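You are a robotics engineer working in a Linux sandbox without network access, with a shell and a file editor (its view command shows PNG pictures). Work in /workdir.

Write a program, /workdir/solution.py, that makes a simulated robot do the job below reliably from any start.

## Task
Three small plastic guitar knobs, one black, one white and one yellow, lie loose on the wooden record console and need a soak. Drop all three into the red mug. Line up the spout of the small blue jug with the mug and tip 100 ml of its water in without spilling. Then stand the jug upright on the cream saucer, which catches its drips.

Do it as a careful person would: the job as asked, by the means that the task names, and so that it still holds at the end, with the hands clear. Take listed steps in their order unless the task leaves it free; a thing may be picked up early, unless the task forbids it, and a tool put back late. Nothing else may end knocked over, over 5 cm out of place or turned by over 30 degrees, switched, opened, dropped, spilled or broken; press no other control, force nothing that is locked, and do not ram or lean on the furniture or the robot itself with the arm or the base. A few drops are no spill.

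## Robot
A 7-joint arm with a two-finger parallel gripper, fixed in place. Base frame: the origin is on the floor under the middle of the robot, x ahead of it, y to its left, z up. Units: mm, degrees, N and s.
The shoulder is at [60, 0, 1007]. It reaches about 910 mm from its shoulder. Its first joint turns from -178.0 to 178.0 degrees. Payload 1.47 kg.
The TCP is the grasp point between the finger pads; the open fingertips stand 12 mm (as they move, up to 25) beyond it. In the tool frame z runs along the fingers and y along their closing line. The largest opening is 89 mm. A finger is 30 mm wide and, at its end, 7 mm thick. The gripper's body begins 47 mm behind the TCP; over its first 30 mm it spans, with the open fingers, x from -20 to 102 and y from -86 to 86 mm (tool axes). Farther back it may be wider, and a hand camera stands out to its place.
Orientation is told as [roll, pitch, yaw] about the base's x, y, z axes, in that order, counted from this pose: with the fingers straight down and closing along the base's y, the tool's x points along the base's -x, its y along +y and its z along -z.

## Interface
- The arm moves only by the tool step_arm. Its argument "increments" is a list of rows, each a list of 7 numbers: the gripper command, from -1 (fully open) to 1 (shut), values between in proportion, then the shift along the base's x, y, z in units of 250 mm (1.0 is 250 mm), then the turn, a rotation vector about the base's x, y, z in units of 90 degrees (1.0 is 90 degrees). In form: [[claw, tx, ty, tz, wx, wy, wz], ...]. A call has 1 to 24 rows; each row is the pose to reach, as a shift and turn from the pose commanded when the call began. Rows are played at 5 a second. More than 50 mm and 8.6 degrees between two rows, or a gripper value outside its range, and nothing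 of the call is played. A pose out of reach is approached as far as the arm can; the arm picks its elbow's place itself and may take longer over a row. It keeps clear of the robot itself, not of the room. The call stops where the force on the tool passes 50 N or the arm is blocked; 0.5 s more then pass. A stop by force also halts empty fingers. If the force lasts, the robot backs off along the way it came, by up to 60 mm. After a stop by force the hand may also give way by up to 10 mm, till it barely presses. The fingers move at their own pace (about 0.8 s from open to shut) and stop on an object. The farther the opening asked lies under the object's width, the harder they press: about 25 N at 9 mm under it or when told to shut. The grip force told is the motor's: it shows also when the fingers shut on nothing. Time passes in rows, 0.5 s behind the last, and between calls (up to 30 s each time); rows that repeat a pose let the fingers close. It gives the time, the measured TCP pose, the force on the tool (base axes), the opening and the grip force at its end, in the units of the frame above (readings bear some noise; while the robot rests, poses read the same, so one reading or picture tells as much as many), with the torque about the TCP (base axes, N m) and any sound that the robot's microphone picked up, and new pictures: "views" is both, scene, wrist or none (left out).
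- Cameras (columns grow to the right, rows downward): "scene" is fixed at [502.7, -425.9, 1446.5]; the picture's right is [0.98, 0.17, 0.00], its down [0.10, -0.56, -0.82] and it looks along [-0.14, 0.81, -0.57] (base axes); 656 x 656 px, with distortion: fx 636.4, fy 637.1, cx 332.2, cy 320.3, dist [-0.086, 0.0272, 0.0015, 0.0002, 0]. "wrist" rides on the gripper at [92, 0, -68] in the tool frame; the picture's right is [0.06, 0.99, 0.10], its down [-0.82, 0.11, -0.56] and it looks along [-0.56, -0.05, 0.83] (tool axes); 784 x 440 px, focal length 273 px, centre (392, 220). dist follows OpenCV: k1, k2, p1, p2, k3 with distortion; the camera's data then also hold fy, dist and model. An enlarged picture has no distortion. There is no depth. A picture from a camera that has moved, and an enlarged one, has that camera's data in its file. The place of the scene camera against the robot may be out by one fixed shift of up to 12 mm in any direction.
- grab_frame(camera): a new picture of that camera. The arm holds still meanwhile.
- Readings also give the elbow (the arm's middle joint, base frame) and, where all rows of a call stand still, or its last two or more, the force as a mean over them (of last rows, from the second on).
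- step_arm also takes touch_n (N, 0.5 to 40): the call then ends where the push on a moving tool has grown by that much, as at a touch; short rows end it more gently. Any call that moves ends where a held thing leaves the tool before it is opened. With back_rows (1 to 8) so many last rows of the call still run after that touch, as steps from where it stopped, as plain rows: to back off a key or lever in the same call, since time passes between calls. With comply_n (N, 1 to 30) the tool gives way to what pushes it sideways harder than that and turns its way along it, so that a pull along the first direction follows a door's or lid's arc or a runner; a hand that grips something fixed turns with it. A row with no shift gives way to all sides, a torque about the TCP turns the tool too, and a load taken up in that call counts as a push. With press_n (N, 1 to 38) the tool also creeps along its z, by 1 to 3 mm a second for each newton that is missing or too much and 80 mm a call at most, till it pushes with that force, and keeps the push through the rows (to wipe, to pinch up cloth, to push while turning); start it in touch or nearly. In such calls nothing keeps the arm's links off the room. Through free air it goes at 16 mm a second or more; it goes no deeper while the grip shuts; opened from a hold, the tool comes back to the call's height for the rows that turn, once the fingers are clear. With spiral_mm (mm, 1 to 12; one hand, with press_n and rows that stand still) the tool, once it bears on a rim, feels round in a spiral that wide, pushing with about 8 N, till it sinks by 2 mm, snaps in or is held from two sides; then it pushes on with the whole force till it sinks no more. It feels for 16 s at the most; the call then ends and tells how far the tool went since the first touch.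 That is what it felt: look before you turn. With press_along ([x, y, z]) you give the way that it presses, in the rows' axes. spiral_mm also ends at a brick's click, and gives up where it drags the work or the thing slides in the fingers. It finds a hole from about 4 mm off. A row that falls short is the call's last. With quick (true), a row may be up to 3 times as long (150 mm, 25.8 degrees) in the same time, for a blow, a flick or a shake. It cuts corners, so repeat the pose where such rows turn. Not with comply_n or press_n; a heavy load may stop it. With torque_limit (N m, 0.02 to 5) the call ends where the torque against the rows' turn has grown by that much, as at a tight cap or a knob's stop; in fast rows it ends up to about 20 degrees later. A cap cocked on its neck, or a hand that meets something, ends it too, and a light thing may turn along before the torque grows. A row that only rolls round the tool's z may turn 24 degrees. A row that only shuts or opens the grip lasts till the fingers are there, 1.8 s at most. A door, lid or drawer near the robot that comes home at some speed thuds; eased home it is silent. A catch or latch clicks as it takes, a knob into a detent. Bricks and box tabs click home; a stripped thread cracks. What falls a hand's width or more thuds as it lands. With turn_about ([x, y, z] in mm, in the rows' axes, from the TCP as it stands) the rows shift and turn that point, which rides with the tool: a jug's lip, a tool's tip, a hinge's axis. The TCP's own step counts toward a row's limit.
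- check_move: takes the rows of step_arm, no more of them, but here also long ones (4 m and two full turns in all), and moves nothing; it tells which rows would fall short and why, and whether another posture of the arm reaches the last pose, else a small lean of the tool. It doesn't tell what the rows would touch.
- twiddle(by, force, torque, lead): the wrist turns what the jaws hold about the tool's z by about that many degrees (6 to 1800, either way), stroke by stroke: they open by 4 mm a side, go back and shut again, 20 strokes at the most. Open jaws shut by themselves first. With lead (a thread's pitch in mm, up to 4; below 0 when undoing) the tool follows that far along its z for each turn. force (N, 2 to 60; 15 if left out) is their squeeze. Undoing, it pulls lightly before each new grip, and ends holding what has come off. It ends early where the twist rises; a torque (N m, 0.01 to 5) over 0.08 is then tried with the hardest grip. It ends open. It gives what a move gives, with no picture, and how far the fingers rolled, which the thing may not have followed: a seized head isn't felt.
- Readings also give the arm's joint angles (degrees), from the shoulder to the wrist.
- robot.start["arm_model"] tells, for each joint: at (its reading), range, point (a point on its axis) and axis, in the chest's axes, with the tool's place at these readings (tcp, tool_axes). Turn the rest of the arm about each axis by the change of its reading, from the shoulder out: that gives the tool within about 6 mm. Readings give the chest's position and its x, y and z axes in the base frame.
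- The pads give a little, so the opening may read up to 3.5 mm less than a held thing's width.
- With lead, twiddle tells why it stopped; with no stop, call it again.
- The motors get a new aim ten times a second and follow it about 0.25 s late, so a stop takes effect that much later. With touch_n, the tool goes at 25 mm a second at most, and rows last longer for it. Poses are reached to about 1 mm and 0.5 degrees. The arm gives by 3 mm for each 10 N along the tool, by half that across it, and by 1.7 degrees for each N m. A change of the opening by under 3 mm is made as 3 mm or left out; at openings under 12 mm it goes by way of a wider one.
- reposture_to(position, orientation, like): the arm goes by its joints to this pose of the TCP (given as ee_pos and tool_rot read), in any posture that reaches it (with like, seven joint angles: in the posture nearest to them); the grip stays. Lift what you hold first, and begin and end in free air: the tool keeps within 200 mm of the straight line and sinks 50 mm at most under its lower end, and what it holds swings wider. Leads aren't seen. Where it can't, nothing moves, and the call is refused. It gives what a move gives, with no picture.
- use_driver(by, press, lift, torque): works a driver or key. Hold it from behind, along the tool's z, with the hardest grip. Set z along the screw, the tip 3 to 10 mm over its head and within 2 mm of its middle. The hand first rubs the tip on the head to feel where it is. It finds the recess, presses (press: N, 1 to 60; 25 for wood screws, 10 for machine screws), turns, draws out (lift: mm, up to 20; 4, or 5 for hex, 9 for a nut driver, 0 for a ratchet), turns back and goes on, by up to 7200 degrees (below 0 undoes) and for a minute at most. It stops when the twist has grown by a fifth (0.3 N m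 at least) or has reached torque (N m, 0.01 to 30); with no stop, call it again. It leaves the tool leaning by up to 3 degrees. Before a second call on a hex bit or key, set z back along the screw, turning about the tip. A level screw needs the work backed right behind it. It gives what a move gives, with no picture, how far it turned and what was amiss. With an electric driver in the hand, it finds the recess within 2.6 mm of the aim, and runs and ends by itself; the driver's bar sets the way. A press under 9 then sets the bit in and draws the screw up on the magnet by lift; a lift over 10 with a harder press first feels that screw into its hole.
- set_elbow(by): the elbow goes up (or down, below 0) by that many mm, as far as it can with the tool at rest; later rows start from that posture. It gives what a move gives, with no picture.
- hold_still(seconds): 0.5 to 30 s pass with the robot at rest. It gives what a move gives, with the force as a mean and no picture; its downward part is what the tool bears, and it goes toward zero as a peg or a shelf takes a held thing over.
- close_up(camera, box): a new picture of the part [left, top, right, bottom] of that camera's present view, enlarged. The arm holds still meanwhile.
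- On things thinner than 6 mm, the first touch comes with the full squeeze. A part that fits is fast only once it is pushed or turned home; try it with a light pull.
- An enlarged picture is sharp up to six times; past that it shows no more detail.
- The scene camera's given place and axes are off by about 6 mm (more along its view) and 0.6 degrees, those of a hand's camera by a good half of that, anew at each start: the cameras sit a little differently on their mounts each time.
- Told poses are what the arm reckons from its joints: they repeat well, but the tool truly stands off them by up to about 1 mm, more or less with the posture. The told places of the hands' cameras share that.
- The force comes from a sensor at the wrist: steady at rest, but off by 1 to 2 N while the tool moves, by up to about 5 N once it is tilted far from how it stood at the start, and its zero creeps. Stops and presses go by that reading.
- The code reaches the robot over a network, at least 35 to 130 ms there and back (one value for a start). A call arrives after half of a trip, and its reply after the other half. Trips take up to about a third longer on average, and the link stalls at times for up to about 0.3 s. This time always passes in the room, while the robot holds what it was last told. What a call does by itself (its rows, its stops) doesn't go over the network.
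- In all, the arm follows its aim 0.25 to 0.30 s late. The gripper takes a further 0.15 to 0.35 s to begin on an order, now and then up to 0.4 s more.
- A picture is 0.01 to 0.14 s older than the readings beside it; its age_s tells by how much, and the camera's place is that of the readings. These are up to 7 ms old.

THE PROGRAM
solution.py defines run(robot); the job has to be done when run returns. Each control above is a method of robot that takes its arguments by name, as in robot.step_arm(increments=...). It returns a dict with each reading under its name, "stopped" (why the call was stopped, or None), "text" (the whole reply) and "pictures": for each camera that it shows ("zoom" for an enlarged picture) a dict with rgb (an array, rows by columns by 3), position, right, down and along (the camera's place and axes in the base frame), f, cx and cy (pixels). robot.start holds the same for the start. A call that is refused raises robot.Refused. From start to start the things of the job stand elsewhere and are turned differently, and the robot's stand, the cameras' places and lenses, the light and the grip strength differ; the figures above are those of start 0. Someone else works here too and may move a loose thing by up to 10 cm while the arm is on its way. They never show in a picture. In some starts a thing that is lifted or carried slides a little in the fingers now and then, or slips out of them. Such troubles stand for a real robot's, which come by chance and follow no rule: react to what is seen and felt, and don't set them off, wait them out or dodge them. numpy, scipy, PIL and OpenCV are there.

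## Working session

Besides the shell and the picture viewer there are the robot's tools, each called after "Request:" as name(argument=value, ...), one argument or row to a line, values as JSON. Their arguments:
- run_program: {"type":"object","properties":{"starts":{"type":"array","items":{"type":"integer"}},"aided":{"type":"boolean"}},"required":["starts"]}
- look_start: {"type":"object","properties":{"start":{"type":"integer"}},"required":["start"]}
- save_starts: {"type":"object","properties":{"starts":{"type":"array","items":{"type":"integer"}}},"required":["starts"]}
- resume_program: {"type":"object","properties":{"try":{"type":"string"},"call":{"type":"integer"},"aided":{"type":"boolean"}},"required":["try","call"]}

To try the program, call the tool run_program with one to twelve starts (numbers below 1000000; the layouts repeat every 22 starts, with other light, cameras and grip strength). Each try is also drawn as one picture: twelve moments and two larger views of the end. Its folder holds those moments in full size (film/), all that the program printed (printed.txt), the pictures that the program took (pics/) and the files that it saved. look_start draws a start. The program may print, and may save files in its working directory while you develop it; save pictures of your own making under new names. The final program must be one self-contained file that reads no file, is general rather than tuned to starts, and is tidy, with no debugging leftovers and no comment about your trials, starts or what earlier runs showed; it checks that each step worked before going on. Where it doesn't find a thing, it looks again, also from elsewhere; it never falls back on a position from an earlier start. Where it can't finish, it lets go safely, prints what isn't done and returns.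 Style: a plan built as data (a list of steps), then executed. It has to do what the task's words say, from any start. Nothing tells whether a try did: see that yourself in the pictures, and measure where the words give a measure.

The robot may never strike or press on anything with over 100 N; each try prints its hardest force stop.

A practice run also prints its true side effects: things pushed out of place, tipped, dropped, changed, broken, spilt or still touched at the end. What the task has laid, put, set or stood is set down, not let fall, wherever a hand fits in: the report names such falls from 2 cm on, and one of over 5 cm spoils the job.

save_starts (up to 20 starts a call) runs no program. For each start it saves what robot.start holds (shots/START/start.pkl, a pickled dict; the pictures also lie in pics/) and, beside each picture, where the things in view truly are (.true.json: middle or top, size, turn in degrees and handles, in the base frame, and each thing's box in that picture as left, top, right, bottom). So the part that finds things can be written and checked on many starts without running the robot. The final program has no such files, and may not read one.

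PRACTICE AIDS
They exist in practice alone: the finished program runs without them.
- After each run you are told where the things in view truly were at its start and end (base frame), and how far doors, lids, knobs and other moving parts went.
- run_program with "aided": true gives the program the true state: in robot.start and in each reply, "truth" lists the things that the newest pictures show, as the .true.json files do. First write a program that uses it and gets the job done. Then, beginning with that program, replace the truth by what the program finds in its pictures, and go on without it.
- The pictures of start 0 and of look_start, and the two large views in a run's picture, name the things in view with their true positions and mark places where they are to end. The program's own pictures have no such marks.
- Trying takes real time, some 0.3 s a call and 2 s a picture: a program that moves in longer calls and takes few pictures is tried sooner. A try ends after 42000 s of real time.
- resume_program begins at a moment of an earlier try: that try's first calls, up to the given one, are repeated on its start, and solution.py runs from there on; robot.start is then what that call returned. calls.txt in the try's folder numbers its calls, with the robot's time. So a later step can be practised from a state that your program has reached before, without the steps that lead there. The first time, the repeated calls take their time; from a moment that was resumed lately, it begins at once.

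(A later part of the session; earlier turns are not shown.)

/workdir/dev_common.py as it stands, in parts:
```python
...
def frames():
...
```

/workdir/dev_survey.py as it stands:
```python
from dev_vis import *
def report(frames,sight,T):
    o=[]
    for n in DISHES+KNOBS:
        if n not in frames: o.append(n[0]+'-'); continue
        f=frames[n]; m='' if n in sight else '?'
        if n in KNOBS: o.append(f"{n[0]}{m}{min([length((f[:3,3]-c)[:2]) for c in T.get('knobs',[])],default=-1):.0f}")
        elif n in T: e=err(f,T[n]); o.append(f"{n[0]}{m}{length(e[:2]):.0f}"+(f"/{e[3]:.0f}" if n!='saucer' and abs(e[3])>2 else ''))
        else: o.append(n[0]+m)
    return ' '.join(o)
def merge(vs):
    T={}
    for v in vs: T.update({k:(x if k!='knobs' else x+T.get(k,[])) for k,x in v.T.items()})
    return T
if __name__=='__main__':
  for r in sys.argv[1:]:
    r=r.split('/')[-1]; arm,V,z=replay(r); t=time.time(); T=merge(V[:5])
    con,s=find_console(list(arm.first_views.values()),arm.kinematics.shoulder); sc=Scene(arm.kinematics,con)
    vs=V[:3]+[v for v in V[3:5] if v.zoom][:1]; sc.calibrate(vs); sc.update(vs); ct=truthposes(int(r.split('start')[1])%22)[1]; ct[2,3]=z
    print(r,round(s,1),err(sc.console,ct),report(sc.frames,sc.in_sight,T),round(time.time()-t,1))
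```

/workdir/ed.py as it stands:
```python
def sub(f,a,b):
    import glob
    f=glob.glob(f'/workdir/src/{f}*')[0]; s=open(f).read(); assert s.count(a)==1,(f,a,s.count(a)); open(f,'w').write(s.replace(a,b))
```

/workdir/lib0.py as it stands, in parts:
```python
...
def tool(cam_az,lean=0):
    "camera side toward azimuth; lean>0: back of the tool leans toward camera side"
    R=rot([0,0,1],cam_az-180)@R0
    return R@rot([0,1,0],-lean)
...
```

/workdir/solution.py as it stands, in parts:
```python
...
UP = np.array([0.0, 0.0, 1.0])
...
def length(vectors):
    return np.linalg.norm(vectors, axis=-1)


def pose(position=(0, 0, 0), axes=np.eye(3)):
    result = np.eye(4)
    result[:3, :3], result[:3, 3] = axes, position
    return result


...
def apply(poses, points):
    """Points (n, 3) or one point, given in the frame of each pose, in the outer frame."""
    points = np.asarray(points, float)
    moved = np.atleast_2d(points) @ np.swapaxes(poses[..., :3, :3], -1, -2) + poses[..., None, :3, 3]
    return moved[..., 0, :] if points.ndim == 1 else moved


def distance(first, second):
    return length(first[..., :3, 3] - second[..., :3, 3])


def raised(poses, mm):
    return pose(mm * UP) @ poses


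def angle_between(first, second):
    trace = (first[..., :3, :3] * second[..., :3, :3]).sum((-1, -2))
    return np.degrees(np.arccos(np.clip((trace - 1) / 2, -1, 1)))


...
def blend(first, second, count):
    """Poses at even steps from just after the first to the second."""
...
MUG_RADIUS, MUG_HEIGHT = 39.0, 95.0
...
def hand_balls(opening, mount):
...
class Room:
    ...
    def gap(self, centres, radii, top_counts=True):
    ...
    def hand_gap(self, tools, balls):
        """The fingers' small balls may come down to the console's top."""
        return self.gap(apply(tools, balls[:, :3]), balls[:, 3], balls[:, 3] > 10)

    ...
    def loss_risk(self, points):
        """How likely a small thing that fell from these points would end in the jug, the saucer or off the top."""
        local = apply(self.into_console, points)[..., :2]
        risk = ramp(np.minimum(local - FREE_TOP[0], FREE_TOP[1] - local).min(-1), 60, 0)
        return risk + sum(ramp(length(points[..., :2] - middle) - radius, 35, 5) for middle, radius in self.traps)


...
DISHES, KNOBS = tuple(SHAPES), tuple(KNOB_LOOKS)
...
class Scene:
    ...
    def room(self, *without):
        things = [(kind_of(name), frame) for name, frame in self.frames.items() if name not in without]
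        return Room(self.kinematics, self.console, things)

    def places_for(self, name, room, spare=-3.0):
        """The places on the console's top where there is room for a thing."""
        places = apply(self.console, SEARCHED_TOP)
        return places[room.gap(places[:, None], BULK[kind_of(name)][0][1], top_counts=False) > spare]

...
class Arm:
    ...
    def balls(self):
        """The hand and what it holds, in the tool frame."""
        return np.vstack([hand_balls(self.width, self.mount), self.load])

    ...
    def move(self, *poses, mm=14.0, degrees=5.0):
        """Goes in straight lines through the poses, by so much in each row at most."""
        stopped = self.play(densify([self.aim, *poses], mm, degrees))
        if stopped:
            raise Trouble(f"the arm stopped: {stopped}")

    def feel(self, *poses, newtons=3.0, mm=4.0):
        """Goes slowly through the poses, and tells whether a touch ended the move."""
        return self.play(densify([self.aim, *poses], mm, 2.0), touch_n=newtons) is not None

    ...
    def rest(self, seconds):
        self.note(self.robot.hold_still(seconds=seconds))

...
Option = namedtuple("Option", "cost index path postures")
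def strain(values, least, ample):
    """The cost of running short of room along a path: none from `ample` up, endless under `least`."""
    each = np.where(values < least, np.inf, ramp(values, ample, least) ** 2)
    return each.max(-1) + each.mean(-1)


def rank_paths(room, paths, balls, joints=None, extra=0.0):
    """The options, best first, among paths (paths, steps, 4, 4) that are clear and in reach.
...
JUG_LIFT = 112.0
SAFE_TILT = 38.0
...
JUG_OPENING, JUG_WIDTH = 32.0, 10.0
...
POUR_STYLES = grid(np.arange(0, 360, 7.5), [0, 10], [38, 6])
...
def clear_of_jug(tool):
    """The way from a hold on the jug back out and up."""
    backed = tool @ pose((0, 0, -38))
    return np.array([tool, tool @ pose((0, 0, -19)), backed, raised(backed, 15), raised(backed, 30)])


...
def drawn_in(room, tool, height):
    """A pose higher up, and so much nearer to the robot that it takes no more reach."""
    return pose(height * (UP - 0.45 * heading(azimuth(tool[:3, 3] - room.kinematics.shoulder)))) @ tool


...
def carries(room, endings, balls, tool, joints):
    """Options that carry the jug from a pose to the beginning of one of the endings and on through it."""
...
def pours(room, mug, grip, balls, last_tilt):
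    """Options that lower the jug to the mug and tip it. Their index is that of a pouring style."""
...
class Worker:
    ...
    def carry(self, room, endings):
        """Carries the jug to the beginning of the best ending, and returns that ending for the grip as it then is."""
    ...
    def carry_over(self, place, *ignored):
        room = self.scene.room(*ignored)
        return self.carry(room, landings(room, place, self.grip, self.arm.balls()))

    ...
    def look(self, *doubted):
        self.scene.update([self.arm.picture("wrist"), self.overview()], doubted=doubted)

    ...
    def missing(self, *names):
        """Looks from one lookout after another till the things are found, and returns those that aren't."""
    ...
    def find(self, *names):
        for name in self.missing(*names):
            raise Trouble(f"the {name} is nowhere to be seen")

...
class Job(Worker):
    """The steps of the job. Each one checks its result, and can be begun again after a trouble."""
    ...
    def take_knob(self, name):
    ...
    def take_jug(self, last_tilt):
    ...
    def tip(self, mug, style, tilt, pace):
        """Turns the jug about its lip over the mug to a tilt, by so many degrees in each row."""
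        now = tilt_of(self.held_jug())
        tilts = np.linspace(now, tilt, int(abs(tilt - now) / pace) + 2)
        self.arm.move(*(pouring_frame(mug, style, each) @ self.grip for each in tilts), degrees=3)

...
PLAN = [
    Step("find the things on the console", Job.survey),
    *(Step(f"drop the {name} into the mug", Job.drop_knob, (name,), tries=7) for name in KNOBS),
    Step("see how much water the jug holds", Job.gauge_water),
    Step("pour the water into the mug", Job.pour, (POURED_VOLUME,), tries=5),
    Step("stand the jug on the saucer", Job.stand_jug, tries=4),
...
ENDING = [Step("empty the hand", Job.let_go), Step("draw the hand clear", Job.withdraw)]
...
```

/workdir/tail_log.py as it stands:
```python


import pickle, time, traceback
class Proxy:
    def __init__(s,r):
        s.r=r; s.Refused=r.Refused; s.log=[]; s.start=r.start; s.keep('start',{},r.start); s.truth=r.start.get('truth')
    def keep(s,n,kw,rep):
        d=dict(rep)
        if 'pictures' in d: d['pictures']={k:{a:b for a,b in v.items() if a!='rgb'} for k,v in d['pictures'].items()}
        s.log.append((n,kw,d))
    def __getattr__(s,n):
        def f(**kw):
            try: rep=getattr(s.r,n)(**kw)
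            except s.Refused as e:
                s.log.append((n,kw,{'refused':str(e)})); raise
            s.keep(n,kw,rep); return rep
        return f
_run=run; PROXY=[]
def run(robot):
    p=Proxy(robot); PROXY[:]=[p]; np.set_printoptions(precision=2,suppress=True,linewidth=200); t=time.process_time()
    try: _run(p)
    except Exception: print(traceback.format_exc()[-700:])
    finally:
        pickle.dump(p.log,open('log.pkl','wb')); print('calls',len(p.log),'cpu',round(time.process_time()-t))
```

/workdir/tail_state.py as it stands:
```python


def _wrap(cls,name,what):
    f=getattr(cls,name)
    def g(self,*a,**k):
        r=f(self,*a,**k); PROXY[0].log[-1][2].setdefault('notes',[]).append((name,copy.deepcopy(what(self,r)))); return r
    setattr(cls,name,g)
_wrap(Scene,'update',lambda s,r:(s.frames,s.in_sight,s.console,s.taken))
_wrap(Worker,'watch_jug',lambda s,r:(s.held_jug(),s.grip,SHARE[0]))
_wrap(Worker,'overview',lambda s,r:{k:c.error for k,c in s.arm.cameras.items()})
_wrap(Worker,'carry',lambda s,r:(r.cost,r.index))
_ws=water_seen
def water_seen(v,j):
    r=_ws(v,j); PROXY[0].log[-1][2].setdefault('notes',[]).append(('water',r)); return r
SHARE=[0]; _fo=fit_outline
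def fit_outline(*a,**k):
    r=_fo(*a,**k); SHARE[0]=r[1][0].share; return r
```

Request:
run_program(
  starts=[238,239],
  aided=true,
)

```text
start 238: the program ran to its end; ended at 78 s after 52 calls; force stops 0; side effects: milk jug tipped; spilled 136 ml or g; milk jug was dropped, not set down; something was spilt; picture: runs/033_start238/film.png
truly, at the start (base frame, mm): guitar knob middle [381.0, 105.0, 758.0], turned -93.0 degrees; mug middle [673.0, 92.0, 798.0], turned 13.0 degrees; guitar knob middle [466.0, 92.0, 758.0], turned 82.0 degrees; guitar knob middle [437.0, 135.0, 758.0], turned -109.0 degrees; milk jug middle [470.0, -132.0, 800.0], turned -172.0 degrees; saucer middle [730.0, -30.0, 760.0], turned 102.0 degrees; mixer phono fader middle [437.0, -263.0, 813.0], slid to 0.0 (shut 0.0, open 70.0); mixer tape fader middle [438.0, -315.0, 813.0], slid to 0.0 (shut 0.0, open 70.0); mixer synth fader middle [439.0, -367.0, 813.0], slid to 0.0 (shut 0.0, open 70.0); mixer drums fader middle [440.0, -419.0, 813.0], slid to 0.0 (shut 0.0, open 70.0); mixer phono mute button middle [547.0, -255.0, 809.0], slid to -0.0 (shut 0.0, open 3.0); mixer tape mute button middle [548.0, -307.0, 809.0], slid to -0.0 (shut 0.0, open 3.0); mixer synth mute button middle [549.0, -359.0, 809.0], slid to -0.0 (shut 0.0, open 3.0); mixer mic fader middle [441.0, -471.0, 813.0], slid to 0.0 (shut 0.0, open 70.0); mixer phono pan knob middle [589.0, -259.0, 815.0], turned to 135.0 degrees (shut 0.0, open 270.0); mixer tape pan knob middle [590.0, -311.0, 815.0], turned to 135.0 degrees (shut 0.0, open 270.0)
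truly, at the end (base frame, mm): guitar knob middle [381.0, 105.0, 758.0], turned -93.0 degrees; mug middle [673.0, 92.0, 798.0], turned 13.0 degrees; guitar knob middle [479.0, 77.0, 758.0], turned 82.0 degrees; guitar knob middle [437.0, 135.0, 758.0], turned -109.0 degrees; milk jug middle [421.0, -45.0, 782.0], turned -171.0 degrees; saucer middle [730.0, -30.0, 760.0], turned 102.0 degrees; mixer phono fader middle [437.0, -263.0, 813.0], slid to 0.0 (shut 0.0, open 70.0); mixer phono mute button middle [547.0, -255.0, 809.0], slid to -0.0 (shut 0.0, open 3.0); mixer phono pan knob middle [589.0, -259.0, 815.0], turned to 135.0 degrees (shut 0.0, open 270.0); mixer tape fader middle [438.0, -315.0, 813.0], slid to 0.0 (shut 0.0, open 70.0); mixer tape mute button middle [548.0, -307.0, 809.0], slid to -0.0 (shut 0.0, open 3.0); mixer phono tone knob middle [633.0, -258.0, 815.0], turned to 135.0 degrees (shut 0.0, open 270.0); mixer tape pan knob middle [590.0, -311.0, 815.0], turned to 135.0 degrees (shut 0.0, open 270.0); mixer phono gain knob middle [677.0, -257.0, 815.0], turned to 135.0 degrees (shut 0.0, open 270.0); mixer tape tone knob middle [634.0, -310.0, 815.0], turned to 135.0 degrees (shut 0.0, open 270.0); mixer synth fader middle [439.0, -367.0, 813.0], slid to 0.0 (shut 0.0, open 70.0)
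truly, parts that move: mixer phono fader slides from 0 (shut) to 70 (open) mm: 0 at the start, 0 to 0 on the way, 0 at the end; mixer tape fader slides from 0 (shut) to 70 (open) mm: 0 at the start, 0 to 0 on the way, 0 at the end; mixer synth fader slides from 0 (shut) to 70 (open) mm: 0 at the start, 0 to 0 on the way, 0 at the end; mixer drums fader slides from 0 (shut) to 70 (open) mm: 0 at the start, 0 to 0 on the way, 0 at the end; mixer phono mute button slides from 0 (shut) to 3 (open) mm: -0 at the start, -0 to -0 on the way, -0 at the end; mixer tape mute button slides from 0 (shut) to 3 (open) mm: -0 at the start, -0 to -0 on the way, -0 at the end; mixer synth mute button slides from 0 (shut) to 3 (open) mm: -0 at the start, -0 to -0 on the way, -0 at the end; mixer mic fader slides from 0 (shut) to 70 (open) mm: 0 at the start, 0 to 0 on the way, 0 at the end
True
[True, True] None
Trying to empty the hand: there is no place for the jug.
Trying to empty the hand: there is no place for the jug.
Trying to empty the hand: there is no place for the jug.
[False, True] jug
Traceback (most recent call last):
  File "solution.py", line 1569, in run
    try: _run(p)
         ~~~~^^^
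  File "solution.py", line 1531, in run
    job.look(); job.take_jug(75); job.scene.frames.pop('saucer'); print(A(PLAN[-2]),A(PLAN[-2]),[A(s) for s in ENDING])
                ~~~~~~~~~~~~^^^^
  File "solution.py", line 1370, in take_jug
    option = self.approach("jug", lambda _: self.travel(jug_grasps(self.scene, arm.mount, last_tilt)))
  File "solution.py", line 1262, in approach
    option = go(planned[name])
                ~~~~~~~^^^^^^
KeyError: 'jug'

calls 53 cpu 12

start 239: the program ran to its end; ended at 80 s after 50 calls; force stops 0; side effects: milk jug tipped; spilled 127 ml or g; something was spilt; picture: runs/033_start239/film.png
truly, at the start (base frame, mm): guitar knob middle [206.0, -238.0, 766.0], turned -5.0 degrees; mug middle [387.0, -379.0, 807.0], turned -10.0 degrees; guitar knob middle [324.0, -165.0, 766.0], turned 89.0 degrees; guitar knob middle [302.0, -432.0, 766.0], turned -21.0 degrees; milk jug middle [183.0, -393.0, 810.0], turned -131.0 degrees; saucer middle [414.0, -625.0, 770.0], turned 99.0 degrees; record washer felt lips middle [496.0, -267.0, 922.0], slid to -0.0 (shut 0.0, open 4.0); record washer suction arm middle [535.0, -309.0, 929.0], turned to 0.0 degrees (shut 0.0, open 50.0); record washer vacuum switch middle [477.0, 0.0, 826.0], turned to -0.0 degrees (shut 0.0, open 50.0); record washer platter middle [627.0, -135.0, 902.0], turned to -0.0 degrees (shut 0.0, open 360.0); record washer pump button middle [538.0, 38.0, 832.0], slid to -0.0 (shut 0.0, open 3.0); record washer middle [612.0, -149.0, 866.0], turned -138.0 degrees; record washer motor switch middle [581.0, 94.0, 826.0], turned to -0.0 degrees (shut 0.0, open 50.0)
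truly, at the end (base frame, mm): guitar knob middle [206.0, -238.0, 766.0], turned -5.0 degrees; mug middle [387.0, -379.0, 807.0], turned -10.0 degrees; guitar knob middle [315.0, -191.0, 766.0], turned 103.0 degrees; guitar knob middle [302.0, -432.0, 766.0], turned -21.0 degrees; milk jug middle [70.0, -361.0, 789.0], turned -127.0 degrees; saucer middle [414.0, -625.0, 770.0], turned 99.0 degrees; mixer phono fader middle [34.0, -471.0, 823.0], slid to 0.0 (shut 0.0, open 70.0); mixer phono mute button middle [112.0, -549.0, 818.0], slid to -0.0 (shut 0.0, open 3.0); mixer phono pan knob middle [136.0, -584.0, 825.0], turned to 135.0 degrees (shut 0.0, open 270.0); mixer tape fader middle [-4.0, -506.0, 823.0], slid to 0.0 (shut 0.0, open 70.0); mixer tape mute button middle [73.0, -584.0, 818.0], slid to -0.0 (shut 0.0, open 3.0); mixer phono tone knob middle [166.0, -617.0, 825.0], turned to 135.0 degrees (shut 0.0, open 270.0); mixer tape pan knob middle [97.0, -619.0, 825.0], turned to 135.0 degrees (shut 0.0, open 270.0); mixer synth fader middle [-43.0, -541.0, 823.0], slid to 0.0 (shut 0.0, open 70.0); mixer phono gain knob middle [195.0, -649.0, 825.0], turned to 135.0 degrees (shut 0.0, open 270.0); mixer tape tone knob middle [127.0, -652.0, 825.0], turned to 135.0 degrees (shut 0.0, open 270.0)
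truly, parts that move: record washer felt lips slides from 0 (shut) to 4 (open) mm: -0 at the start, -0 to -0 on the way, -0 at the end; record washer suction arm turns from 0 (shut) to 50 (open) degrees: 0 at the start, 0 to 0 on the way, 0 at the end; record washer vacuum switch turns from 0 (shut) to 50 (open) degrees: -0 at the start, -0 to -0 on the way, -0 at the end; record washer platter turns from 0 (shut) to 360 (open) degrees: -0 at the start, -0 to -0 on the way, -0 at the end; record washer pump button slides from 0 (shut) to 3 (open) mm: -0 at the start, -0 to -0 on the way, -0 at the end; record washer motor switch turns from 0 (shut) to 50 (open) degrees: -0 at the start, -0 to -0 on the way, -0 at the end; mixer phono mute button slides from 0 (shut) to 3 (open) mm: -0 at the start, -0 to -0 on the way, -0 at the end; mixer phono pan knob turns from 0 (shut) to 270 (open) degrees: 135 at the start, 135 to 135 on the way, 135 at the end
True
[True, True] None
Trying to empty the hand: there is no place for the jug.
Trying to empty the hand: there is no place for the jug.
Trying to empty the hand: there is no place for the jug.
[False, True] jug
Traceback (most recent call last):
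  File "solution.py", line 1569, in run
    try: _run(p)
         ~~~~^^^
  File "solution.py", line 1531, in run
    job.look(); job.take_jug(75); job.scene.frames.pop('saucer'); print(A(PLAN[-2]),A(PLAN[-2]),[A(s) for s in ENDING])
                ~~~~~~~~~~~~^^^^
  File "solution.py", line 1370, in take_jug
    option = self.approach("jug", lambda _: self.travel(jug_grasps(self.scene, arm.mount, last_tilt)))
  File "solution.py", line 1262, in approach
    option = go(planned[name])
                ~~~~~~~^^^^^^
KeyError: 'jug'

calls 51 cpu 10
```

```bash
cd /workdir && python dev_run.py 033_start238 22 46 | cut -c1-220;  python dev_run.py 033_start239 22 44 | cut -c1-220
```

```text
runs/033_start238

22 step_a 10 44.5 [477.9, 77.3, 907.0] [0.1, -0.1, -30.0] 31.6 [-0.3, 0.1, 0.2] 
23 repost 0 46.5 [486.0, -35.9, 1008.0] [11.5, 45.3, -130.9] 31.6 [-0.5, -0.3, -0.2] 
25 step_a 2 47.5 [485.9, -35.3, 1007.8] [11.5, 45.2, -130.7] 31.6 [-0.3, 0.2, -0.2] 
26 repost 0 53.2 [467.3, -111.5, 917.2] [-2.2, -3.9, 41.0] 31.6 [-0.2, 0.0, -0.1] 28:m1,j1,s1,b1,w2,y5 
29 repost 0 55.6 [467.3, -111.3, 917.1] [-2.2, -3.9, 40.5] 31.6 [-0.3, 0.1, 0.0] 31:m1,j1,s1,b0,w2,y4 
32 step_a 5 58.2 [467.3, -112.1, 887.2] [-1.6, -4.0, 40.5] 31.6 [-0.2, 0.0, 0.2] 
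33 step_a 10 60.8 [470.9, -111.2, 849.2] [-1.6, -3.9, 40.5] 31.6 [-0.2, -0.2, 0.1] 
34 step_a 2 62.4 [470.7, -111.0, 849.1] [-2.2, -4.0, 40.6] 8.4 [-0.9, 0.6, 0.2] 35:H0.6/0 e3 s0.69 
36 step_a 12 65.5 [470.5, -112.2, 961.9] [-2.0, -3.9, 40.5] 8.4 [-0.2, 0.2, -3.8] 37:H0.7/0 e3 s0.69 
38 hold_s 0 67.3 [470.5, -112.1, 961.5] [-2.0, -3.9, 40.5] 8.4 [-0.2, 0.0, -3.6] 
39 step_a 1 68.1 [470.5, -112.1, 962.4] [-2.0, -3.9, 40.5] 8.4 [-0.1, 0.4, -3.5] 41:m1,s2,b1,w2,y4 
42 hold_s 0 70.6 [470.5, -112.1, 962.3] [-2.0, -3.9, 40.5] 8.4 [0.0, 0.0, -3.5] 
43 step_a 1 71.4 [470.4, -111.9, 963.0] [-2.0, -3.9, 40.5] 8.4 [-0.2, 0.1, -3.8] 45:m1/-4,s2,b1,w2,y4
runs/033_start239

22 step_a 2 46.5 [313.6, -195.6, 794.3] [-0.2, -11.8, 75.0] 32.5 [0.0, -0.3, 0.0] 
23 step_a 9 48.8 [314.4, -194.7, 916.0] [0.3, -11.9, 74.9] 32.5 [-0.1, 0.0, 0.0] 
24 repost 0 52.4 [250.3, -365.8, 1017.3] [14.3, 50.0, 175.5] 32.5 [0.1, 0.0, 0.3] 
26 step_a 2 53.5 [250.4, -365.7, 1017.3] [14.3, 50.0, 175.5] 32.5 [0.0, 0.0, 0.4] 
27 repost 0 57.5 [167.7, -379.1, 926.1] [-1.9, -4.0, 80.9] 32.5 [0.4, -0.1, 0.1] 29:m1/3,j1,s0,b0,w-,y3 
30 step_a 5 60.0 [167.5, -378.5, 895.3] [-2.0, -4.1, 80.9] 32.5 [0.0, -0.2, 0.1] 
31 step_a 10 62.6 [169.5, -376.4, 857.7] [-2.0, -4.1, 80.9] 32.5 [0.0, 0.1, 0.2] 
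32 step_a 2 64.2 [169.3, -376.6, 857.7] [-1.9, -4.1, 80.9] 8.7 [-0.4, -0.6, 0.2] 33:H0.8/0 e1 s0.66 
34 step_a 12 67.3 [169.2, -376.5, 969.4] [-2.3, -3.8, 81.0] 8.7 [-0.1, 0.1, -3.6] 35:H0.8/1 e1 s0.60 
36 hold_s 0 69.1 [169.3, -376.6, 969.3] [-2.3, -3.8, 81.0] 8.7 [-0.1, 0.0, -3.6] 
37 step_a 1 69.9 [169.1, -376.3, 971.5] [-2.3, -3.7, 81.0] 8.7 [0.2, 0.0, -3.3] 39:m0/5,s0,b0,w0,y1 
40 hold_s 0 72.3 [169.1, -376.2, 971.3] [-2.3, -3.8, 81.0] 8.7 [0.1, 0.0, -3.4] 
41 step_a 1 73.1 [169.1, -376.2, 971.3] [-2.3, -3.8, 81.0] 8.7 [0.1, 0.0, -3.3] 43:m0/8,s0,b1,w0,y3
```

```bash
cd /workdir && python - <<'EOF'
from ed import sub
sub('80','''        places = self.scene.places_for(self.held, room, spare=45)
        places = places[room.loss_risk(places) == 0]
        for place in places[np.argsort(length(places - self.arm.tool[:3, 3]))][::40]:
''','''        places = self.scene.places_for(self.held, room, spare=15)
        places = places[room.loss_risk(places) < 0.3]
        for place in places[np.argsort(length(places - self.arm.tool[:3, 3]))][:200:25]:
''')
sub('80','''                return option._replace(path=scene.frames[name] @ np.linalg.inv(planned[name]) @ option.path)
''','''                now, then = scene.frames[name], planned[name]
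                change = now @ np.linalg.inv(then) if name == "jug" else pose(now[:3, 3] - then[:3, 3])
                return option._replace(path=change @ option.path)
''')
sub('55','< 7 and angle_between(frames[name], frame) < 7','< 8 and angle_between(frames[name], frame) < 8')
sub('50','(5, 2.5), (5, 5, 0, 0, 0, 5))','(5, 2.5), (5, 5, 0, 0, 0, 5 if scores.max() > 0 else 0))')
sub('80','''        self.slipped_over_mug = set()
''','''        self.lost_over_mug = None
''')
sub('80','''        if name in self.slipped_over_mug and self.missing(name):
            self.scene.taken.add(name)
            return
        if not self.held:
            self.take_knob(name)
''','''        if name == self.lost_over_mug and self.missing(name):
            print(f"The {name} slipped out over the mug and lies nowhere else, so it counts as dropped in.")
            self.scene.taken.add(name)
        if not self.held:
            if name in self.scene.taken:
                return
            self.take_knob(name)
''')
sub('80','''            mug = scene.frames.get("mug")
            if mug is not None and length((apply(arm.tool, (0, 0, 20)) - mug[:3, 3])[:2]) < MUG_RADIUS + 40:
                self.slipped_over_mug.add(self.held)
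''','''            self.lost_over_mug = self.held if self.hand_over_mug() else None
''')
sub('80','''    def recover(self):
''','''    def hand_over_mug(self):
        if "mug" not in self.scene.frames:
            return False
        offset = apply(self.arm.tool, (0, 0, 20)) - self.scene.frames["mug"][:3, 3]
        return length(offset[:2]) < MUG_RADIUS + 40 and offset[2] > MUG_HEIGHT / 2

    def recover(self):
''')
sub('80','''    def stand_jug(self):
        if not self.held:
            self.take_jug(SAFE_TILT)
''','''    def jug_on_saucer(self):
        self.look("jug")
        self.find("jug", "saucer")
        return distance(self.scene.frames["jug"], self.scene.frames["saucer"]) < 20

    def stand_jug(self):
        if not self.held:
            if self.jug_on_saucer():
                return
            self.take_jug(SAFE_TILT)
''')
sub('80','''        self.look("jug")
        self.find("jug", "saucer")
        if distance(self.scene.frames["jug"], self.scene.frames["saucer"]) > 20:
''','''        if not self.jug_on_saucer():
''')
EOF
cat > tail_giveup.py <<'EOF'


def run(robot):
    job=Job(robot); A=job.attempt; arm=job.arm
    print(A(PLAN[0]),A(PLAN[4]),job.water)
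    job.take_jug(75); print([A(s) for s in ENDING],job.held)
    if job.held: return
    print(A(PLAN[5])); job.scene.frames.pop('saucer'); print(A(PLAN[6]),A(PLAN[7]))
    job.take_jug(SAFE_TILT); room=job.scene.room(); P=job.scene.places_for('jug',job.scene.room(*KNOBS),15); P=P[room.loss_risk(P)<.3]
    p=P[(length(P-job.scene.frames['mug'][:3,3]).clip(0,190)-.3*length(P[:,:2])).argmax()]; job.carry_over(p+100*UP)
    f=pose(p); o=job.carry(room,pours(room,f,job.grip,arm.balls(),112)); arm.move(*o.path[:3]); job.tip(f,POUR_STYLES[o.index],112,2); arm.rest(5)
EOF
cat src/*.py tail_giveup.py tail_state.py tail_log.py > solution.py
```

```text
(no output)
```

Request:
run_program(
  starts=[238,239,3],
  aided=true,
)

```text
start 238: the program ran to its end; ended at 42 s after 34 calls; force stops 0; side effects: milk jug is still touched; picture: runs/034_start238/film.png
truly, at the start (base frame, mm): guitar knob middle [381.0, 105.0, 758.0], turned -93.0 degrees; mug middle [673.0, 92.0, 798.0], turned 13.0 degrees; guitar knob middle [466.0, 92.0, 758.0], turned 82.0 degrees; guitar knob middle [437.0, 135.0, 758.0], turned -109.0 degrees; milk jug middle [470.0, -132.0, 800.0], turned -172.0 degrees; saucer middle [730.0, -30.0, 760.0], turned 102.0 degrees; mixer phono fader middle [437.0, -263.0, 813.0], slid to 0.0 (shut 0.0, open 70.0); mixer tape fader middle [438.0, -315.0, 813.0], slid to 0.0 (shut 0.0, open 70.0); mixer synth fader middle [439.0, -367.0, 813.0], slid to 0.0 (shut 0.0, open 70.0); mixer drums fader middle [440.0, -419.0, 813.0], slid to 0.0 (shut 0.0, open 70.0); mixer phono mute button middle [547.0, -255.0, 809.0], slid to -0.0 (shut 0.0, open 3.0); mixer tape mute button middle [548.0, -307.0, 809.0], slid to -0.0 (shut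 0.0, open 3.0); mixer synth mute button middle [549.0, -359.0, 809.0], slid to -0.0 (shut 0.0, open 3.0); mixer mic fader middle [441.0, -471.0, 813.0], slid to 0.0 (shut 0.0, open 70.0); mixer phono pan knob middle [589.0, -259.0, 815.0], turned to 135.0 degrees (shut 0.0, open 270.0); mixer tape pan knob middle [590.0, -311.0, 815.0], turned to 135.0 degrees (shut 0.0, open 270.0)
truly, at the end (base frame, mm): guitar knob middle [381.0, 105.0, 758.0], turned -93.0 degrees; mug middle [673.0, 92.0, 798.0], turned 13.0 degrees; guitar knob middle [466.0, 92.0, 758.0], turned 82.0 degrees; guitar knob middle [437.0, 135.0, 758.0], turned -109.0 degrees; milk jug middle [471.0, -132.0, 914.0], turned -172.0 degrees; saucer middle [730.0, -30.0, 760.0], turned 102.0 degrees; mixer phono fader middle [437.0, -263.0, 813.0], slid to 0.0 (shut 0.0, open 70.0); mixer phono mute button middle [547.0, -255.0, 809.0], slid to -0.0 (shut 0.0, open 3.0); mixer phono pan knob middle [589.0, -259.0, 815.0], turned to 135.0 degrees (shut 0.0, open 270.0); mixer tape fader middle [438.0, -315.0, 813.0], slid to 0.0 (shut 0.0, open 70.0); mixer tape mute button middle [548.0, -307.0, 809.0], slid to -0.0 (shut 0.0, open 3.0); mixer phono tone knob middle [633.0, -258.0, 815.0], turned to 135.0 degrees (shut 0.0, open 270.0); mixer tape pan knob middle [590.0, -311.0, 815.0], turned to 135.0 degrees (shut 0.0, open 270.0); mixer phono gain knob middle [677.0, -257.0, 815.0], turned to 135.0 degrees (shut 0.0, open 270.0); mixer tape tone knob middle [634.0, -310.0, 815.0], turned to 135.0 degrees (shut 0.0, open 270.0); mixer synth fader middle [439.0, -367.0, 813.0], slid to 0.0 (shut 0.0, open 70.0)
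truly, parts that move: mixer phono fader slides from 0 (shut) to 70 (open) mm: 0 at the start, 0 to 0 on the way, 0 at the end; mixer tape fader slides from 0 (shut) to 70 (open) mm: 0 at the start, 0 to 0 on the way, 0 at the end; mixer synth fader slides from 0 (shut) to 70 (open) mm: 0 at the start, 0 to 0 on the way, 0 at the end; mixer drums fader slides from 0 (shut) to 70 (open) mm: 0 at the start, 0 to 0 on the way, 0 at the end; mixer phono mute button slides from 0 (shut) to 3 (open) mm: -0 at the start, -0 to -0 on the way, -0 at the end; mixer tape mute button slides from 0 (shut) to 3 (open) mm: -0 at the start, -0 to -0 on the way, -0 at the end; mixer synth mute button slides from 0 (shut) to 3 (open) mm: -0 at the start, -0 to -0 on the way, -0 at the end; mixer mic fader slides from 0 (shut) to 70 (open) mm: 0 at the start, 0 to 0 on the way, 0 at the end
True True 136.76478506465844
Trying to empty the hand: there is no place for the jug.
Trying to empty the hand: there is no place for the jug.
Trying to empty the hand: there is no place for the jug.
[False, True] jug
calls 35 cpu 8

start 239: the program ran to its end; ended at 46 s after 35 calls; force stops 0; side effects: milk jug is still touched; picture: runs/034_start239/film.png
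truly, at the start (base frame, mm): guitar knob middle [206.0, -238.0, 766.0], turned -5.0 degrees; mug middle [387.0, -379.0, 807.0], turned -10.0 degrees; guitar knob middle [324.0, -165.0, 766.0], turned 89.0 degrees; guitar knob middle [302.0, -432.0, 766.0], turned -21.0 degrees; milk jug middle [183.0, -393.0, 810.0], turned -131.0 degrees; saucer middle [414.0, -625.0, 770.0], turned 99.0 degrees; record washer felt lips middle [496.0, -267.0, 922.0], slid to -0.0 (shut 0.0, open 4.0); record washer suction arm middle [535.0, -309.0, 929.0], turned to 0.0 degrees (shut 0.0, open 50.0); record washer vacuum switch middle [477.0, 0.0, 826.0], turned to -0.0 degrees (shut 0.0, open 50.0); record washer platter middle [627.0, -135.0, 902.0], turned to -0.0 degrees (shut 0.0, open 360.0); record washer pump button middle [538.0, 38.0, 832.0], slid to -0.0 (shut 0.0, open 3.0); record washer middle [612.0, -149.0, 866.0], turned -138.0 degrees; record washer motor switch middle [581.0, 94.0, 826.0], turned to -0.0 degrees (shut 0.0, open 50.0)
truly, at the end (base frame, mm): guitar knob middle [206.0, -238.0, 766.0], turned -5.0 degrees; mug middle [387.0, -379.0, 807.0], turned -10.0 degrees; guitar knob middle [324.0, -165.0, 766.0], turned 89.0 degrees; guitar knob middle [302.0, -432.0, 766.0], turned -21.0 degrees; milk jug middle [183.0, -393.0, 924.0], turned -130.0 degrees; saucer middle [414.0, -625.0, 770.0], turned 99.0 degrees; mixer phono fader middle [34.0, -471.0, 823.0], slid to 0.0 (shut 0.0, open 70.0); mixer phono mute button middle [112.0, -549.0, 818.0], slid to -0.0 (shut 0.0, open 3.0); mixer phono pan knob middle [136.0, -584.0, 825.0], turned to 135.0 degrees (shut 0.0, open 270.0); mixer tape fader middle [-4.0, -506.0, 823.0], slid to 0.0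 (shut 0.0, open 70.0); mixer tape mute button middle [73.0, -584.0, 818.0], slid to -0.0 (shut 0.0, open 3.0); mixer phono tone knob middle [166.0, -617.0, 825.0], turned to 135.0 degrees (shut 0.0, open 270.0); mixer tape pan knob middle [97.0, -619.0, 825.0], turned to 135.0 degrees (shut 0.0, open 270.0); mixer synth fader middle [-43.0, -541.0, 823.0], slid to 0.0 (shut 0.0, open 70.0); mixer phono gain knob middle [195.0, -649.0, 825.0], turned to 135.0 degrees (shut 0.0, open 270.0); mixer tape tone knob middle [127.0, -652.0, 825.0], turned to 135.0 degrees (shut 0.0, open 270.0)
truly, parts that move: record washer felt lips slides from 0 (shut) to 4 (open) mm: -0 at the start, -0 to -0 on the way, -0 at the end; record washer suction arm turns from 0 (shut) to 50 (open) degrees: 0 at the start, 0 to 0 on the way, 0 at the end; record washer vacuum switch turns from 0 (shut) to 50 (open) degrees: -0 at the start, -0 to -0 on the way, -0 at the end; record washer platter turns from 0 (shut) to 360 (open) degrees: -0 at the start, -0 to -0 on the way, -0 at the end; record washer pump button slides from 0 (shut) to 3 (open) mm: -0 at the start, -0 to -0 on the way, -0 at the end; record washer motor switch turns from 0 (shut) to 50 (open) degrees: -0 at the start, -0 to -0 on the way, -0 at the end; mixer phono mute button slides from 0 (shut) to 3 (open) mm: -0 at the start, -0 to -0 on the way, -0 at the end; mixer phono pan knob turns from 0 (shut) to 270 (open) degrees: 135 at the start, 135 to 135 on the way, 135 at the end
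True True 125.76726242471028
Trying to empty the hand: there is no place for the jug.
Trying to empty the hand: there is no place for the jug.
Trying to empty the hand: there is no place for the jug.
[False, True] jug
calls 36 cpu 8

start 3: the program ran to its end; ended at 50 s after 36 calls; force stops 0; side effects: milk jug is still touched; picture: runs/034_start3/film.png
truly, at the start (base frame, mm): guitar knob middle [434.0, 312.0, 759.0], turned -163.0 degrees; mug middle [569.0, 519.0, 800.0], turned -130.0 degrees; guitar knob middle [506.0, 314.0, 759.0], turned -162.0 degrees; guitar knob middle [327.0, 392.0, 759.0], turned 120.0 degrees; milk jug middle [319.0, 281.0, 802.0], turned -65.0 degrees; saucer middle [668.0, 356.0, 762.0], turned -134.0 degrees; mixer phono fader middle [512.0, 63.0, 815.0], slid to 0.0 (shut 0.0, open 70.0); mixer tape fader middle [544.0, 22.0, 815.0], slid to 0.0 (shut 0.0, open 70.0); mixer synth fader middle [576.0, -18.0, 815.0], slid to 0.0 (shut 0.0, open 70.0); mixer drums fader middle [609.0, -59.0, 815.0], slid to 0.0 (shut 0.0, open 70.0); mixer phono mute button middle [595.0, 135.0, 811.0], slid to -0.0 (shut 0.0, open 3.0); mixer tape mute button middle [628.0, 94.0, 811.0], slid to -0.0 (shut 0.0, open 3.0); mixer mic fader middle [641.0, -100.0, 815.0], slid to 0.0 (shut 0.0, open 70.0); mixer synth mute button middle [660.0, 54.0, 811.0], slid to -0.0 (shut 0.0, open 3.0); mixer phono pan knob middle [632.0, 157.0, 817.0], turned to 135.0 degrees (shut 0.0, open 270.0); mixer tape pan knob middle [664.0, 116.0, 817.0], turned to 135.0 degrees (shut 0.0, open 270.0)
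truly, at the end (base frame, mm): guitar knob middle [434.0, 312.0, 759.0], turned -163.0 degrees; mug middle [569.0, 519.0, 800.0], turned -130.0 degrees; guitar knob middle [506.0, 314.0, 759.0], turned -162.0 degrees; guitar knob middle [327.0, 392.0, 759.0], turned 120.0 degrees; milk jug middle [319.0, 281.0, 916.0], turned -65.0 degrees; saucer middle [668.0, 356.0, 762.0], turned -134.0 degrees; record washer felt lips middle [340.0, 538.0, 915.0], slid to -0.0 (shut 0.0, open 4.0); record washer suction arm middle [384.0, 574.0, 922.0], turned to 0.0 degrees (shut 0.0, open 50.0); mixer phono pan knob middle [632.0, 157.0, 817.0], turned to 135.0 degrees (shut 0.0, open 270.0); mixer phono tone knob middle [666.0, 185.0, 817.0], turned to 135.0 degrees (shut 0.0, open 270.0); record washer platter middle [217.0, 678.0, 895.0], turned to -0.0 degrees (shut 0.0, open 360.0); record washer middle [230.0, 662.0, 858.0], turned -52.0 degrees; record sleeve middle [413.0, 354.0, 567.0], turned -52.0 degrees; record sleeve middle [402.0, 369.0, 567.0], turned -52.0 degrees; record sleeve middle [423.0, 346.0, 567.0], turned -52.0 degrees; record sleeve middle [439.0, 326.0, 567.0], turned -52.0 degrees
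truly, parts that move: mixer phono fader slides from 0 (shut) to 70 (open) mm: 0 at the start, 0 to 0 on the way, 0 at the end; mixer tape fader slides from 0 (shut) to 70 (open) mm: 0 at the start, 0 to 0 on the way, 0 at the end; mixer synth fader slides from 0 (shut) to 70 (open) mm: 0 at the start, 0 to 0 on the way, 0 at the end; mixer drums fader slides from 0 (shut) to 70 (open) mm: 0 at the start, 0 to 0 on the way, 0 at the end; mixer phono mute button slides from 0 (shut) to 3 (open) mm: -0 at the start, -0 to -0 on the way, -0 at the end; mixer tape mute button slides from 0 (shut) to 3 (open) mm: -0 at the start, -0 to -0 on the way, -0 at the end; mixer mic fader slides from 0 (shut) to 70 (open) mm: 0 at the start, 0 to 0 on the way, 0 at the end; mixer synth mute button slides from 0 (shut) to 3 (open) mm: -0 at the start, -0 to -0 on the way, -0 at the end
True True 143.1936500695336
Trying to empty the hand: there is no place for the jug.
Trying to empty the hand: there is no place for the jug.
Trying to empty the hand: there is no place for the jug.
[False, True] jug
calls 37 cpu 8
```

```bash
cd /workdir && python - <<'EOF'
from ed import sub
sub('30','''        """The fingers' small balls may come down to the console's top."""
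        return self.gap(apply(tools, balls[:, :3]), balls[:, 3], balls[:, 3] > 10)
''','''        """The fingers' ends and what they hold may come down to the console's top."""
        return self.gap(apply(tools, balls[:, :3]), balls[:, 3], balls[:, 2] < -18)
''')
sub('70','option.cost < 3 for','option.cost < 1.8 for')
EOF
cat src/*.py tail_giveup.py tail_state.py tail_log.py > solution.py
```

```text
(no output)
```

Request:
run_program(
  starts=[239,3],
  aided=true,
)

```text
start 239: the program ran to its end; ended at 137 s after 83 calls; force stops 0; side effects: none; picture: runs/035_start239/film.png
truly, at the start (base frame, mm): guitar knob middle [206.0, -238.0, 766.0], turned -5.0 degrees; mug middle [387.0, -379.0, 807.0], turned -10.0 degrees; guitar knob middle [324.0, -165.0, 766.0], turned 89.0 degrees; guitar knob middle [302.0, -432.0, 766.0], turned -21.0 degrees; milk jug middle [183.0, -393.0, 810.0], turned -131.0 degrees; saucer middle [414.0, -625.0, 770.0], turned 99.0 degrees; record washer felt lips middle [496.0, -267.0, 922.0], slid to -0.0 (shut 0.0, open 4.0); record washer suction arm middle [535.0, -309.0, 929.0], turned to 0.0 degrees (shut 0.0, open 50.0); record washer vacuum switch middle [477.0, 0.0, 826.0], turned to -0.0 degrees (shut 0.0, open 50.0); record washer platter middle [627.0, -135.0, 902.0], turned to -0.0 degrees (shut 0.0, open 360.0); record washer pump button middle [538.0, 38.0, 832.0], slid to -0.0 (shut 0.0, open 3.0); record washer middle [612.0, -149.0, 866.0], turned -138.0 degrees; record washer motor switch middle [581.0, 94.0, 826.0], turned to -0.0 degrees (shut 0.0, open 50.0)
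truly, at the end (base frame, mm): guitar knob middle [206.0, -238.0, 766.0], turned -5.0 degrees; mug middle [387.0, -379.0, 807.0], turned -10.0 degrees; guitar knob middle [324.0, -165.0, 766.0], turned 89.0 degrees; guitar knob middle [302.0, -432.0, 766.0], turned -21.0 degrees; milk jug middle [395.0, -629.0, 816.0], turned -170.0 degrees; saucer middle [414.0, -625.0, 770.0], turned 99.0 degrees; mixer phono gain knob middle [195.0, -649.0, 825.0], turned to 135.0 degrees (shut 0.0, open 270.0); mixer phono tone knob middle [166.0, -617.0, 825.0], turned to 135.0 degrees (shut 0.0, open 270.0); mixer tape gain knob middle [156.0, -684.0, 825.0], turned to 135.0 degrees (shut 0.0, open 270.0); mixer phono pan knob middle [136.0, -584.0, 825.0], turned to 135.0 degrees (shut 0.0, open 270.0); mixer tape tone knob middle [127.0, -652.0, 825.0], turned to 135.0 degrees (shut 0.0, open 270.0); record washer suction arm middle [535.0, -309.0, 929.0], turned to 0.0 degrees (shut 0.0, open 50.0); mixer phono mute button middle [112.0, -549.0, 818.0], slid to -0.0 (shut 0.0, open 3.0); mixer tape pan knob middle [97.0, -619.0, 825.0], turned to 135.0 degrees (shut 0.0, open 270.0); mixer synth gain knob middle [118.0, -719.0, 825.0], turned to 135.0 degrees (shut 0.0, open 270.0); record washer felt lips middle [496.0, -267.0, 922.0], slid to -0.0 (shut 0.0, open 4.0)
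truly, parts that move: record washer felt lips slides from 0 (shut) to 4 (open) mm: -0 at the start, -0 to -0 on the way, -0 at the end; record washer suction arm turns from 0 (shut) to 50 (open) degrees: 0 at the start, 0 to 0 on the way, 0 at the end; record washer vacuum switch turns from 0 (shut) to 50 (open) degrees: -0 at the start, -0 to -0 on the way, -0 at the end; record washer platter turns from 0 (shut) to 360 (open) degrees: -0 at the start, -0 to -0 on the way, -0 at the end; record washer pump button slides from 0 (shut) to 3 (open) mm: -0 at the start, -0 to -0 on the way, -0 at the end; record washer motor switch turns from 0 (shut) to 50 (open) degrees: -0 at the start, -0 to -0 on the way, -0 at the end; mixer phono mute button slides from 0 (shut) to 3 (open) mm: -0 at the start, -0 to -0 on the way, -0 at the end; mixer phono pan knob turns from 0 (shut) to 270 (open) degrees: 135 at the start, 135 to 135 on the way, 135 at the end
True True 125.36204483891296
[True, True] None
True
The jug held 125 ml; 100 ml were poured.
True True
laces_for('jug',job.scene.room(*KNOBS),15); P=P[room.loss_risk(P)<.3]
    ~~~~~~~~~~~~^^^^^^^^^^^
  File "solution.py", line 1374, in take_jug
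    option = self.approach("jug", lambda _: self.travel(jug_grasps(self.scene, arm.mount, last_tilt)))
  File "solution.py", line 1262, in approach
    option = go(planned[name])
  File "solution.py", line 1374, in <lambda>
    option = self.approach("jug", lambda _: self.travel(jug_grasps(self.scene, arm.mount, last_tilt)))
                                            ~~~~~~~~~~~^^^^^^^^^^^^^^^^^^^^^^^^^^^^^^^^^^^^^^^^^^^^^^
  File "solution.py", line 1178, in travel
    raise Trouble("there is no clear way")
<run_path>.Trouble: there is no clear way

calls 84 cpu 14

start 3: the program ran to its end; ended at 144 s after 84 calls; force stops 0; side effects: none; picture: runs/035_start3/film.png
truly, at the start (base frame, mm): guitar knob middle [434.0, 312.0, 759.0], turned -163.0 degrees; mug middle [569.0, 519.0, 800.0], turned -130.0 degrees; guitar knob middle [506.0, 314.0, 759.0], turned -162.0 degrees; guitar knob middle [327.0, 392.0, 759.0], turned 120.0 degrees; milk jug middle [319.0, 281.0, 802.0], turned -65.0 degrees; saucer middle [668.0, 356.0, 762.0], turned -134.0 degrees; mixer phono fader middle [512.0, 63.0, 815.0], slid to 0.0 (shut 0.0, open 70.0); mixer tape fader middle [544.0, 22.0, 815.0], slid to 0.0 (shut 0.0, open 70.0); mixer synth fader middle [576.0, -18.0, 815.0], slid to 0.0 (shut 0.0, open 70.0); mixer drums fader middle [609.0, -59.0, 815.0], slid to 0.0 (shut 0.0, open 70.0); mixer phono mute button middle [595.0, 135.0, 811.0], slid to -0.0 (shut 0.0, open 3.0); mixer tape mute button middle [628.0, 94.0, 811.0], slid to -0.0 (shut 0.0, open 3.0); mixer mic fader middle [641.0, -100.0, 815.0], slid to 0.0 (shut 0.0, open 70.0); mixer synth mute button middle [660.0, 54.0, 811.0], slid to -0.0 (shut 0.0, open 3.0); mixer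 phono pan knob middle [632.0, 157.0, 817.0], turned to 135.0 degrees (shut 0.0, open 270.0); mixer tape pan knob middle [664.0, 116.0, 817.0], turned to 135.0 degrees (shut 0.0, open 270.0)
truly, at the end (base frame, mm): guitar knob middle [434.0, 312.0, 759.0], turned -163.0 degrees; mug middle [569.0, 519.0, 800.0], turned -130.0 degrees; guitar knob middle [506.0, 314.0, 759.0], turned -162.0 degrees; guitar knob middle [327.0, 392.0, 759.0], turned 120.0 degrees; milk jug middle [680.0, 342.0, 809.0], turned -49.0 degrees; saucer middle [668.0, 356.0, 762.0], turned -134.0 degrees; mixer phono gain knob middle [701.0, 212.0, 817.0], turned to 135.0 degrees (shut 0.0, open 270.0); mixer phono tone knob middle [666.0, 185.0, 817.0], turned to 135.0 degrees (shut 0.0, open 270.0); mixer phono pan knob middle [632.0, 157.0, 817.0], turned to 135.0 degrees (shut 0.0, open 270.0); mixer tape gain knob middle [733.0, 171.0, 817.0], turned to 135.0 degrees (shut 0.0, open 270.0); mixer tape tone knob middle [698.0, 144.0, 817.0], turned to 135.0 degrees (shut 0.0, open 270.0); mixer phono mute button middle [595.0, 135.0, 811.0], slid to -0.0 (shut 0.0, open 3.0); mixer tape pan knob middle [664.0, 116.0, 817.0], turned to 135.0 degrees (shut 0.0, open 270.0); mixer synth gain knob middle [765.0, 130.0, 817.0], turned to 135.0 degrees (shut 0.0, open 270.0); mixer tape mute button middle [628.0, 94.0, 811.0], slid to -0.0 (shut 0.0, open 3.0); mixer synth tone knob middle [730.0, 103.0, 817.0], turned to 135.0 degrees (shut 0.0, open 270.0)
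truly, parts that move: mixer phono fader slides from 0 (shut) to 70 (open) mm: 0 at the start, 0 to 0 on the way, 0 at the end; mixer tape fader slides from 0 (shut) to 70 (open) mm: 0 at the start, 0 to 0 on the way, 0 at the end; mixer synth fader slides from 0 (shut) to 70 (open) mm: 0 at the start, 0 to 0 on the way, 0 at the end; mixer drums fader slides from 0 (shut) to 70 (open) mm: 0 at the start, 0 to 0 on the way, 0 at the end; mixer phono mute button slides from 0 (shut) to 3 (open) mm: -0 at the start, -0 to -0 on the way, -0 at the end; mixer tape mute button slides from 0 (shut) to 3 (open) mm: -0 at the start, -0 to -0 on the way, -0 at the end; mixer mic fader slides from 0 (shut) to 70 (open) mm: 0 at the start, 0 to 0 on the way, 0 at the end; mixer synth mute button slides from 0 (shut) to 3 (open) mm: -0 at the start, -0 to -0 on the way, -0 at the end
True True 143.1936500695336
[True, True] None
True
The jug held 143 ml; 104 ml were poured.
True True
laces_for('jug',job.scene.room(*KNOBS),15); P=P[room.loss_risk(P)<.3]
    ~~~~~~~~~~~~^^^^^^^^^^^
  File "solution.py", line 1374, in take_jug
    option = self.approach("jug", lambda _: self.travel(jug_grasps(self.scene, arm.mount, last_tilt)))
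  File "solution.py", line 1262, in approach
    option = go(planned[name])
  File "solution.py", line 1374, in <lambda>
    option = self.approach("jug", lambda _: self.travel(jug_grasps(self.scene, arm.mount, last_tilt)))
                                            ~~~~~~~~~~~^^^^^^^^^^^^^^^^^^^^^^^^^^^^^^^^^^^^^^^^^^^^^^
  File "solution.py", line 1178, in travel
    raise Trouble("there is no clear way")
<run_path>.Trouble: there is no clear way

calls 85 cpu 13
```

```bash
cd /workdir && python - <<'EOF'
from ed import sub
sub('70','''    """Ways down to the jug from which the pour and the saucer are in reach. Their index is that of a hold."""
''','''    """Ways down to the jug and up with it that leave the pour and the saucer in reach. Their index is a hold's."""
''')
sub('70','''        way_in, way_up = clear_of_jug(jug @ grip)[::-1], blend(jug @ grip, raised(jug @ grip, JUG_LIFT), 4)
        grasps = rank_paths(room, [np.concatenate([way_in, way_up])], hand_balls(JUG_OPENING, mount))
''','''        grasps = pick_ups(room, jug @ grip, hand_balls(JUG_OPENING, mount), balls)
''')
sub('70','balls, way_up[-1], grasp','balls, grasp.path[-1], grasp')
sub('70','options.append(Option(grasp.cost + min(costs) + hold[0] / 20, index, way_in, grasp.postures))','options.append(grasp._replace(cost=grasp.cost + min(costs) + hold[0] / 20, index=index))')
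sub('70','''def jug_grasps(''','''def pick_ups(room, tool, balls, laden_balls):
    """Options that go down to a hold on the jug and lift it: straight up or, where the reach is short, aslant."""
    afloat = raised(tool, 28)
    lifts = [blend(afloat, top, 3) for top in (raised(tool, JUG_LIFT), drawn_in(room, afloat, JUG_LIFT - 28))]
    paths = [[*clear_of_jug(tool)[::-1], afloat, *lift] for lift in lifts]
    aslant = 1 + strain(room.hand_gap(lifts[1], laden_balls), 4, 20)
    return rank_paths(room, paths, balls, extra=np.array([0, aslant]))


def jug_grasps(''')
sub('80','''        if arm.feel(option.path[-1], newtons=4):
''','''        if arm.feel(option.path[4], newtons=4):
''')
sub('80','arm.move(raised(option.path[-1], JUG_LIFT), mm=10)','arm.move(*option.path[5:], mm=10)')
EOF
cat > tail_giveup.py <<'EOF'


def run(robot):
    job=Job(robot); A=job.attempt; arm=job.arm
    print([A(PLAN[i]) for i in (0,4,5,6,7)])
    job.take_jug(SAFE_TILT); room=job.scene.room(); P=job.scene.places_for('jug',job.scene.room(*KNOBS),15); P=P[room.loss_risk(P)<.3]
    for p in P[(-length(P-job.scene.frames['mug'][:3,3]).clip(0,190)+.3*abs(length(P[:,:2])-520)).argsort()][::30]:
        f=pose(p); O=pours(room,f,job.grip,arm.balls(),108)
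        if O and carries(room,O,arm.balls(),arm.tool,arm.joints): break
    o=job.carry(room,O); arm.move(*o.path[:3]); job.tip(f,POUR_STYLES[o.index],108,2); arm.rest(8)
EOF
cat src/*.py tail_giveup.py tail_state.py tail_log.py > solution.py
```

```text
(no output)
```

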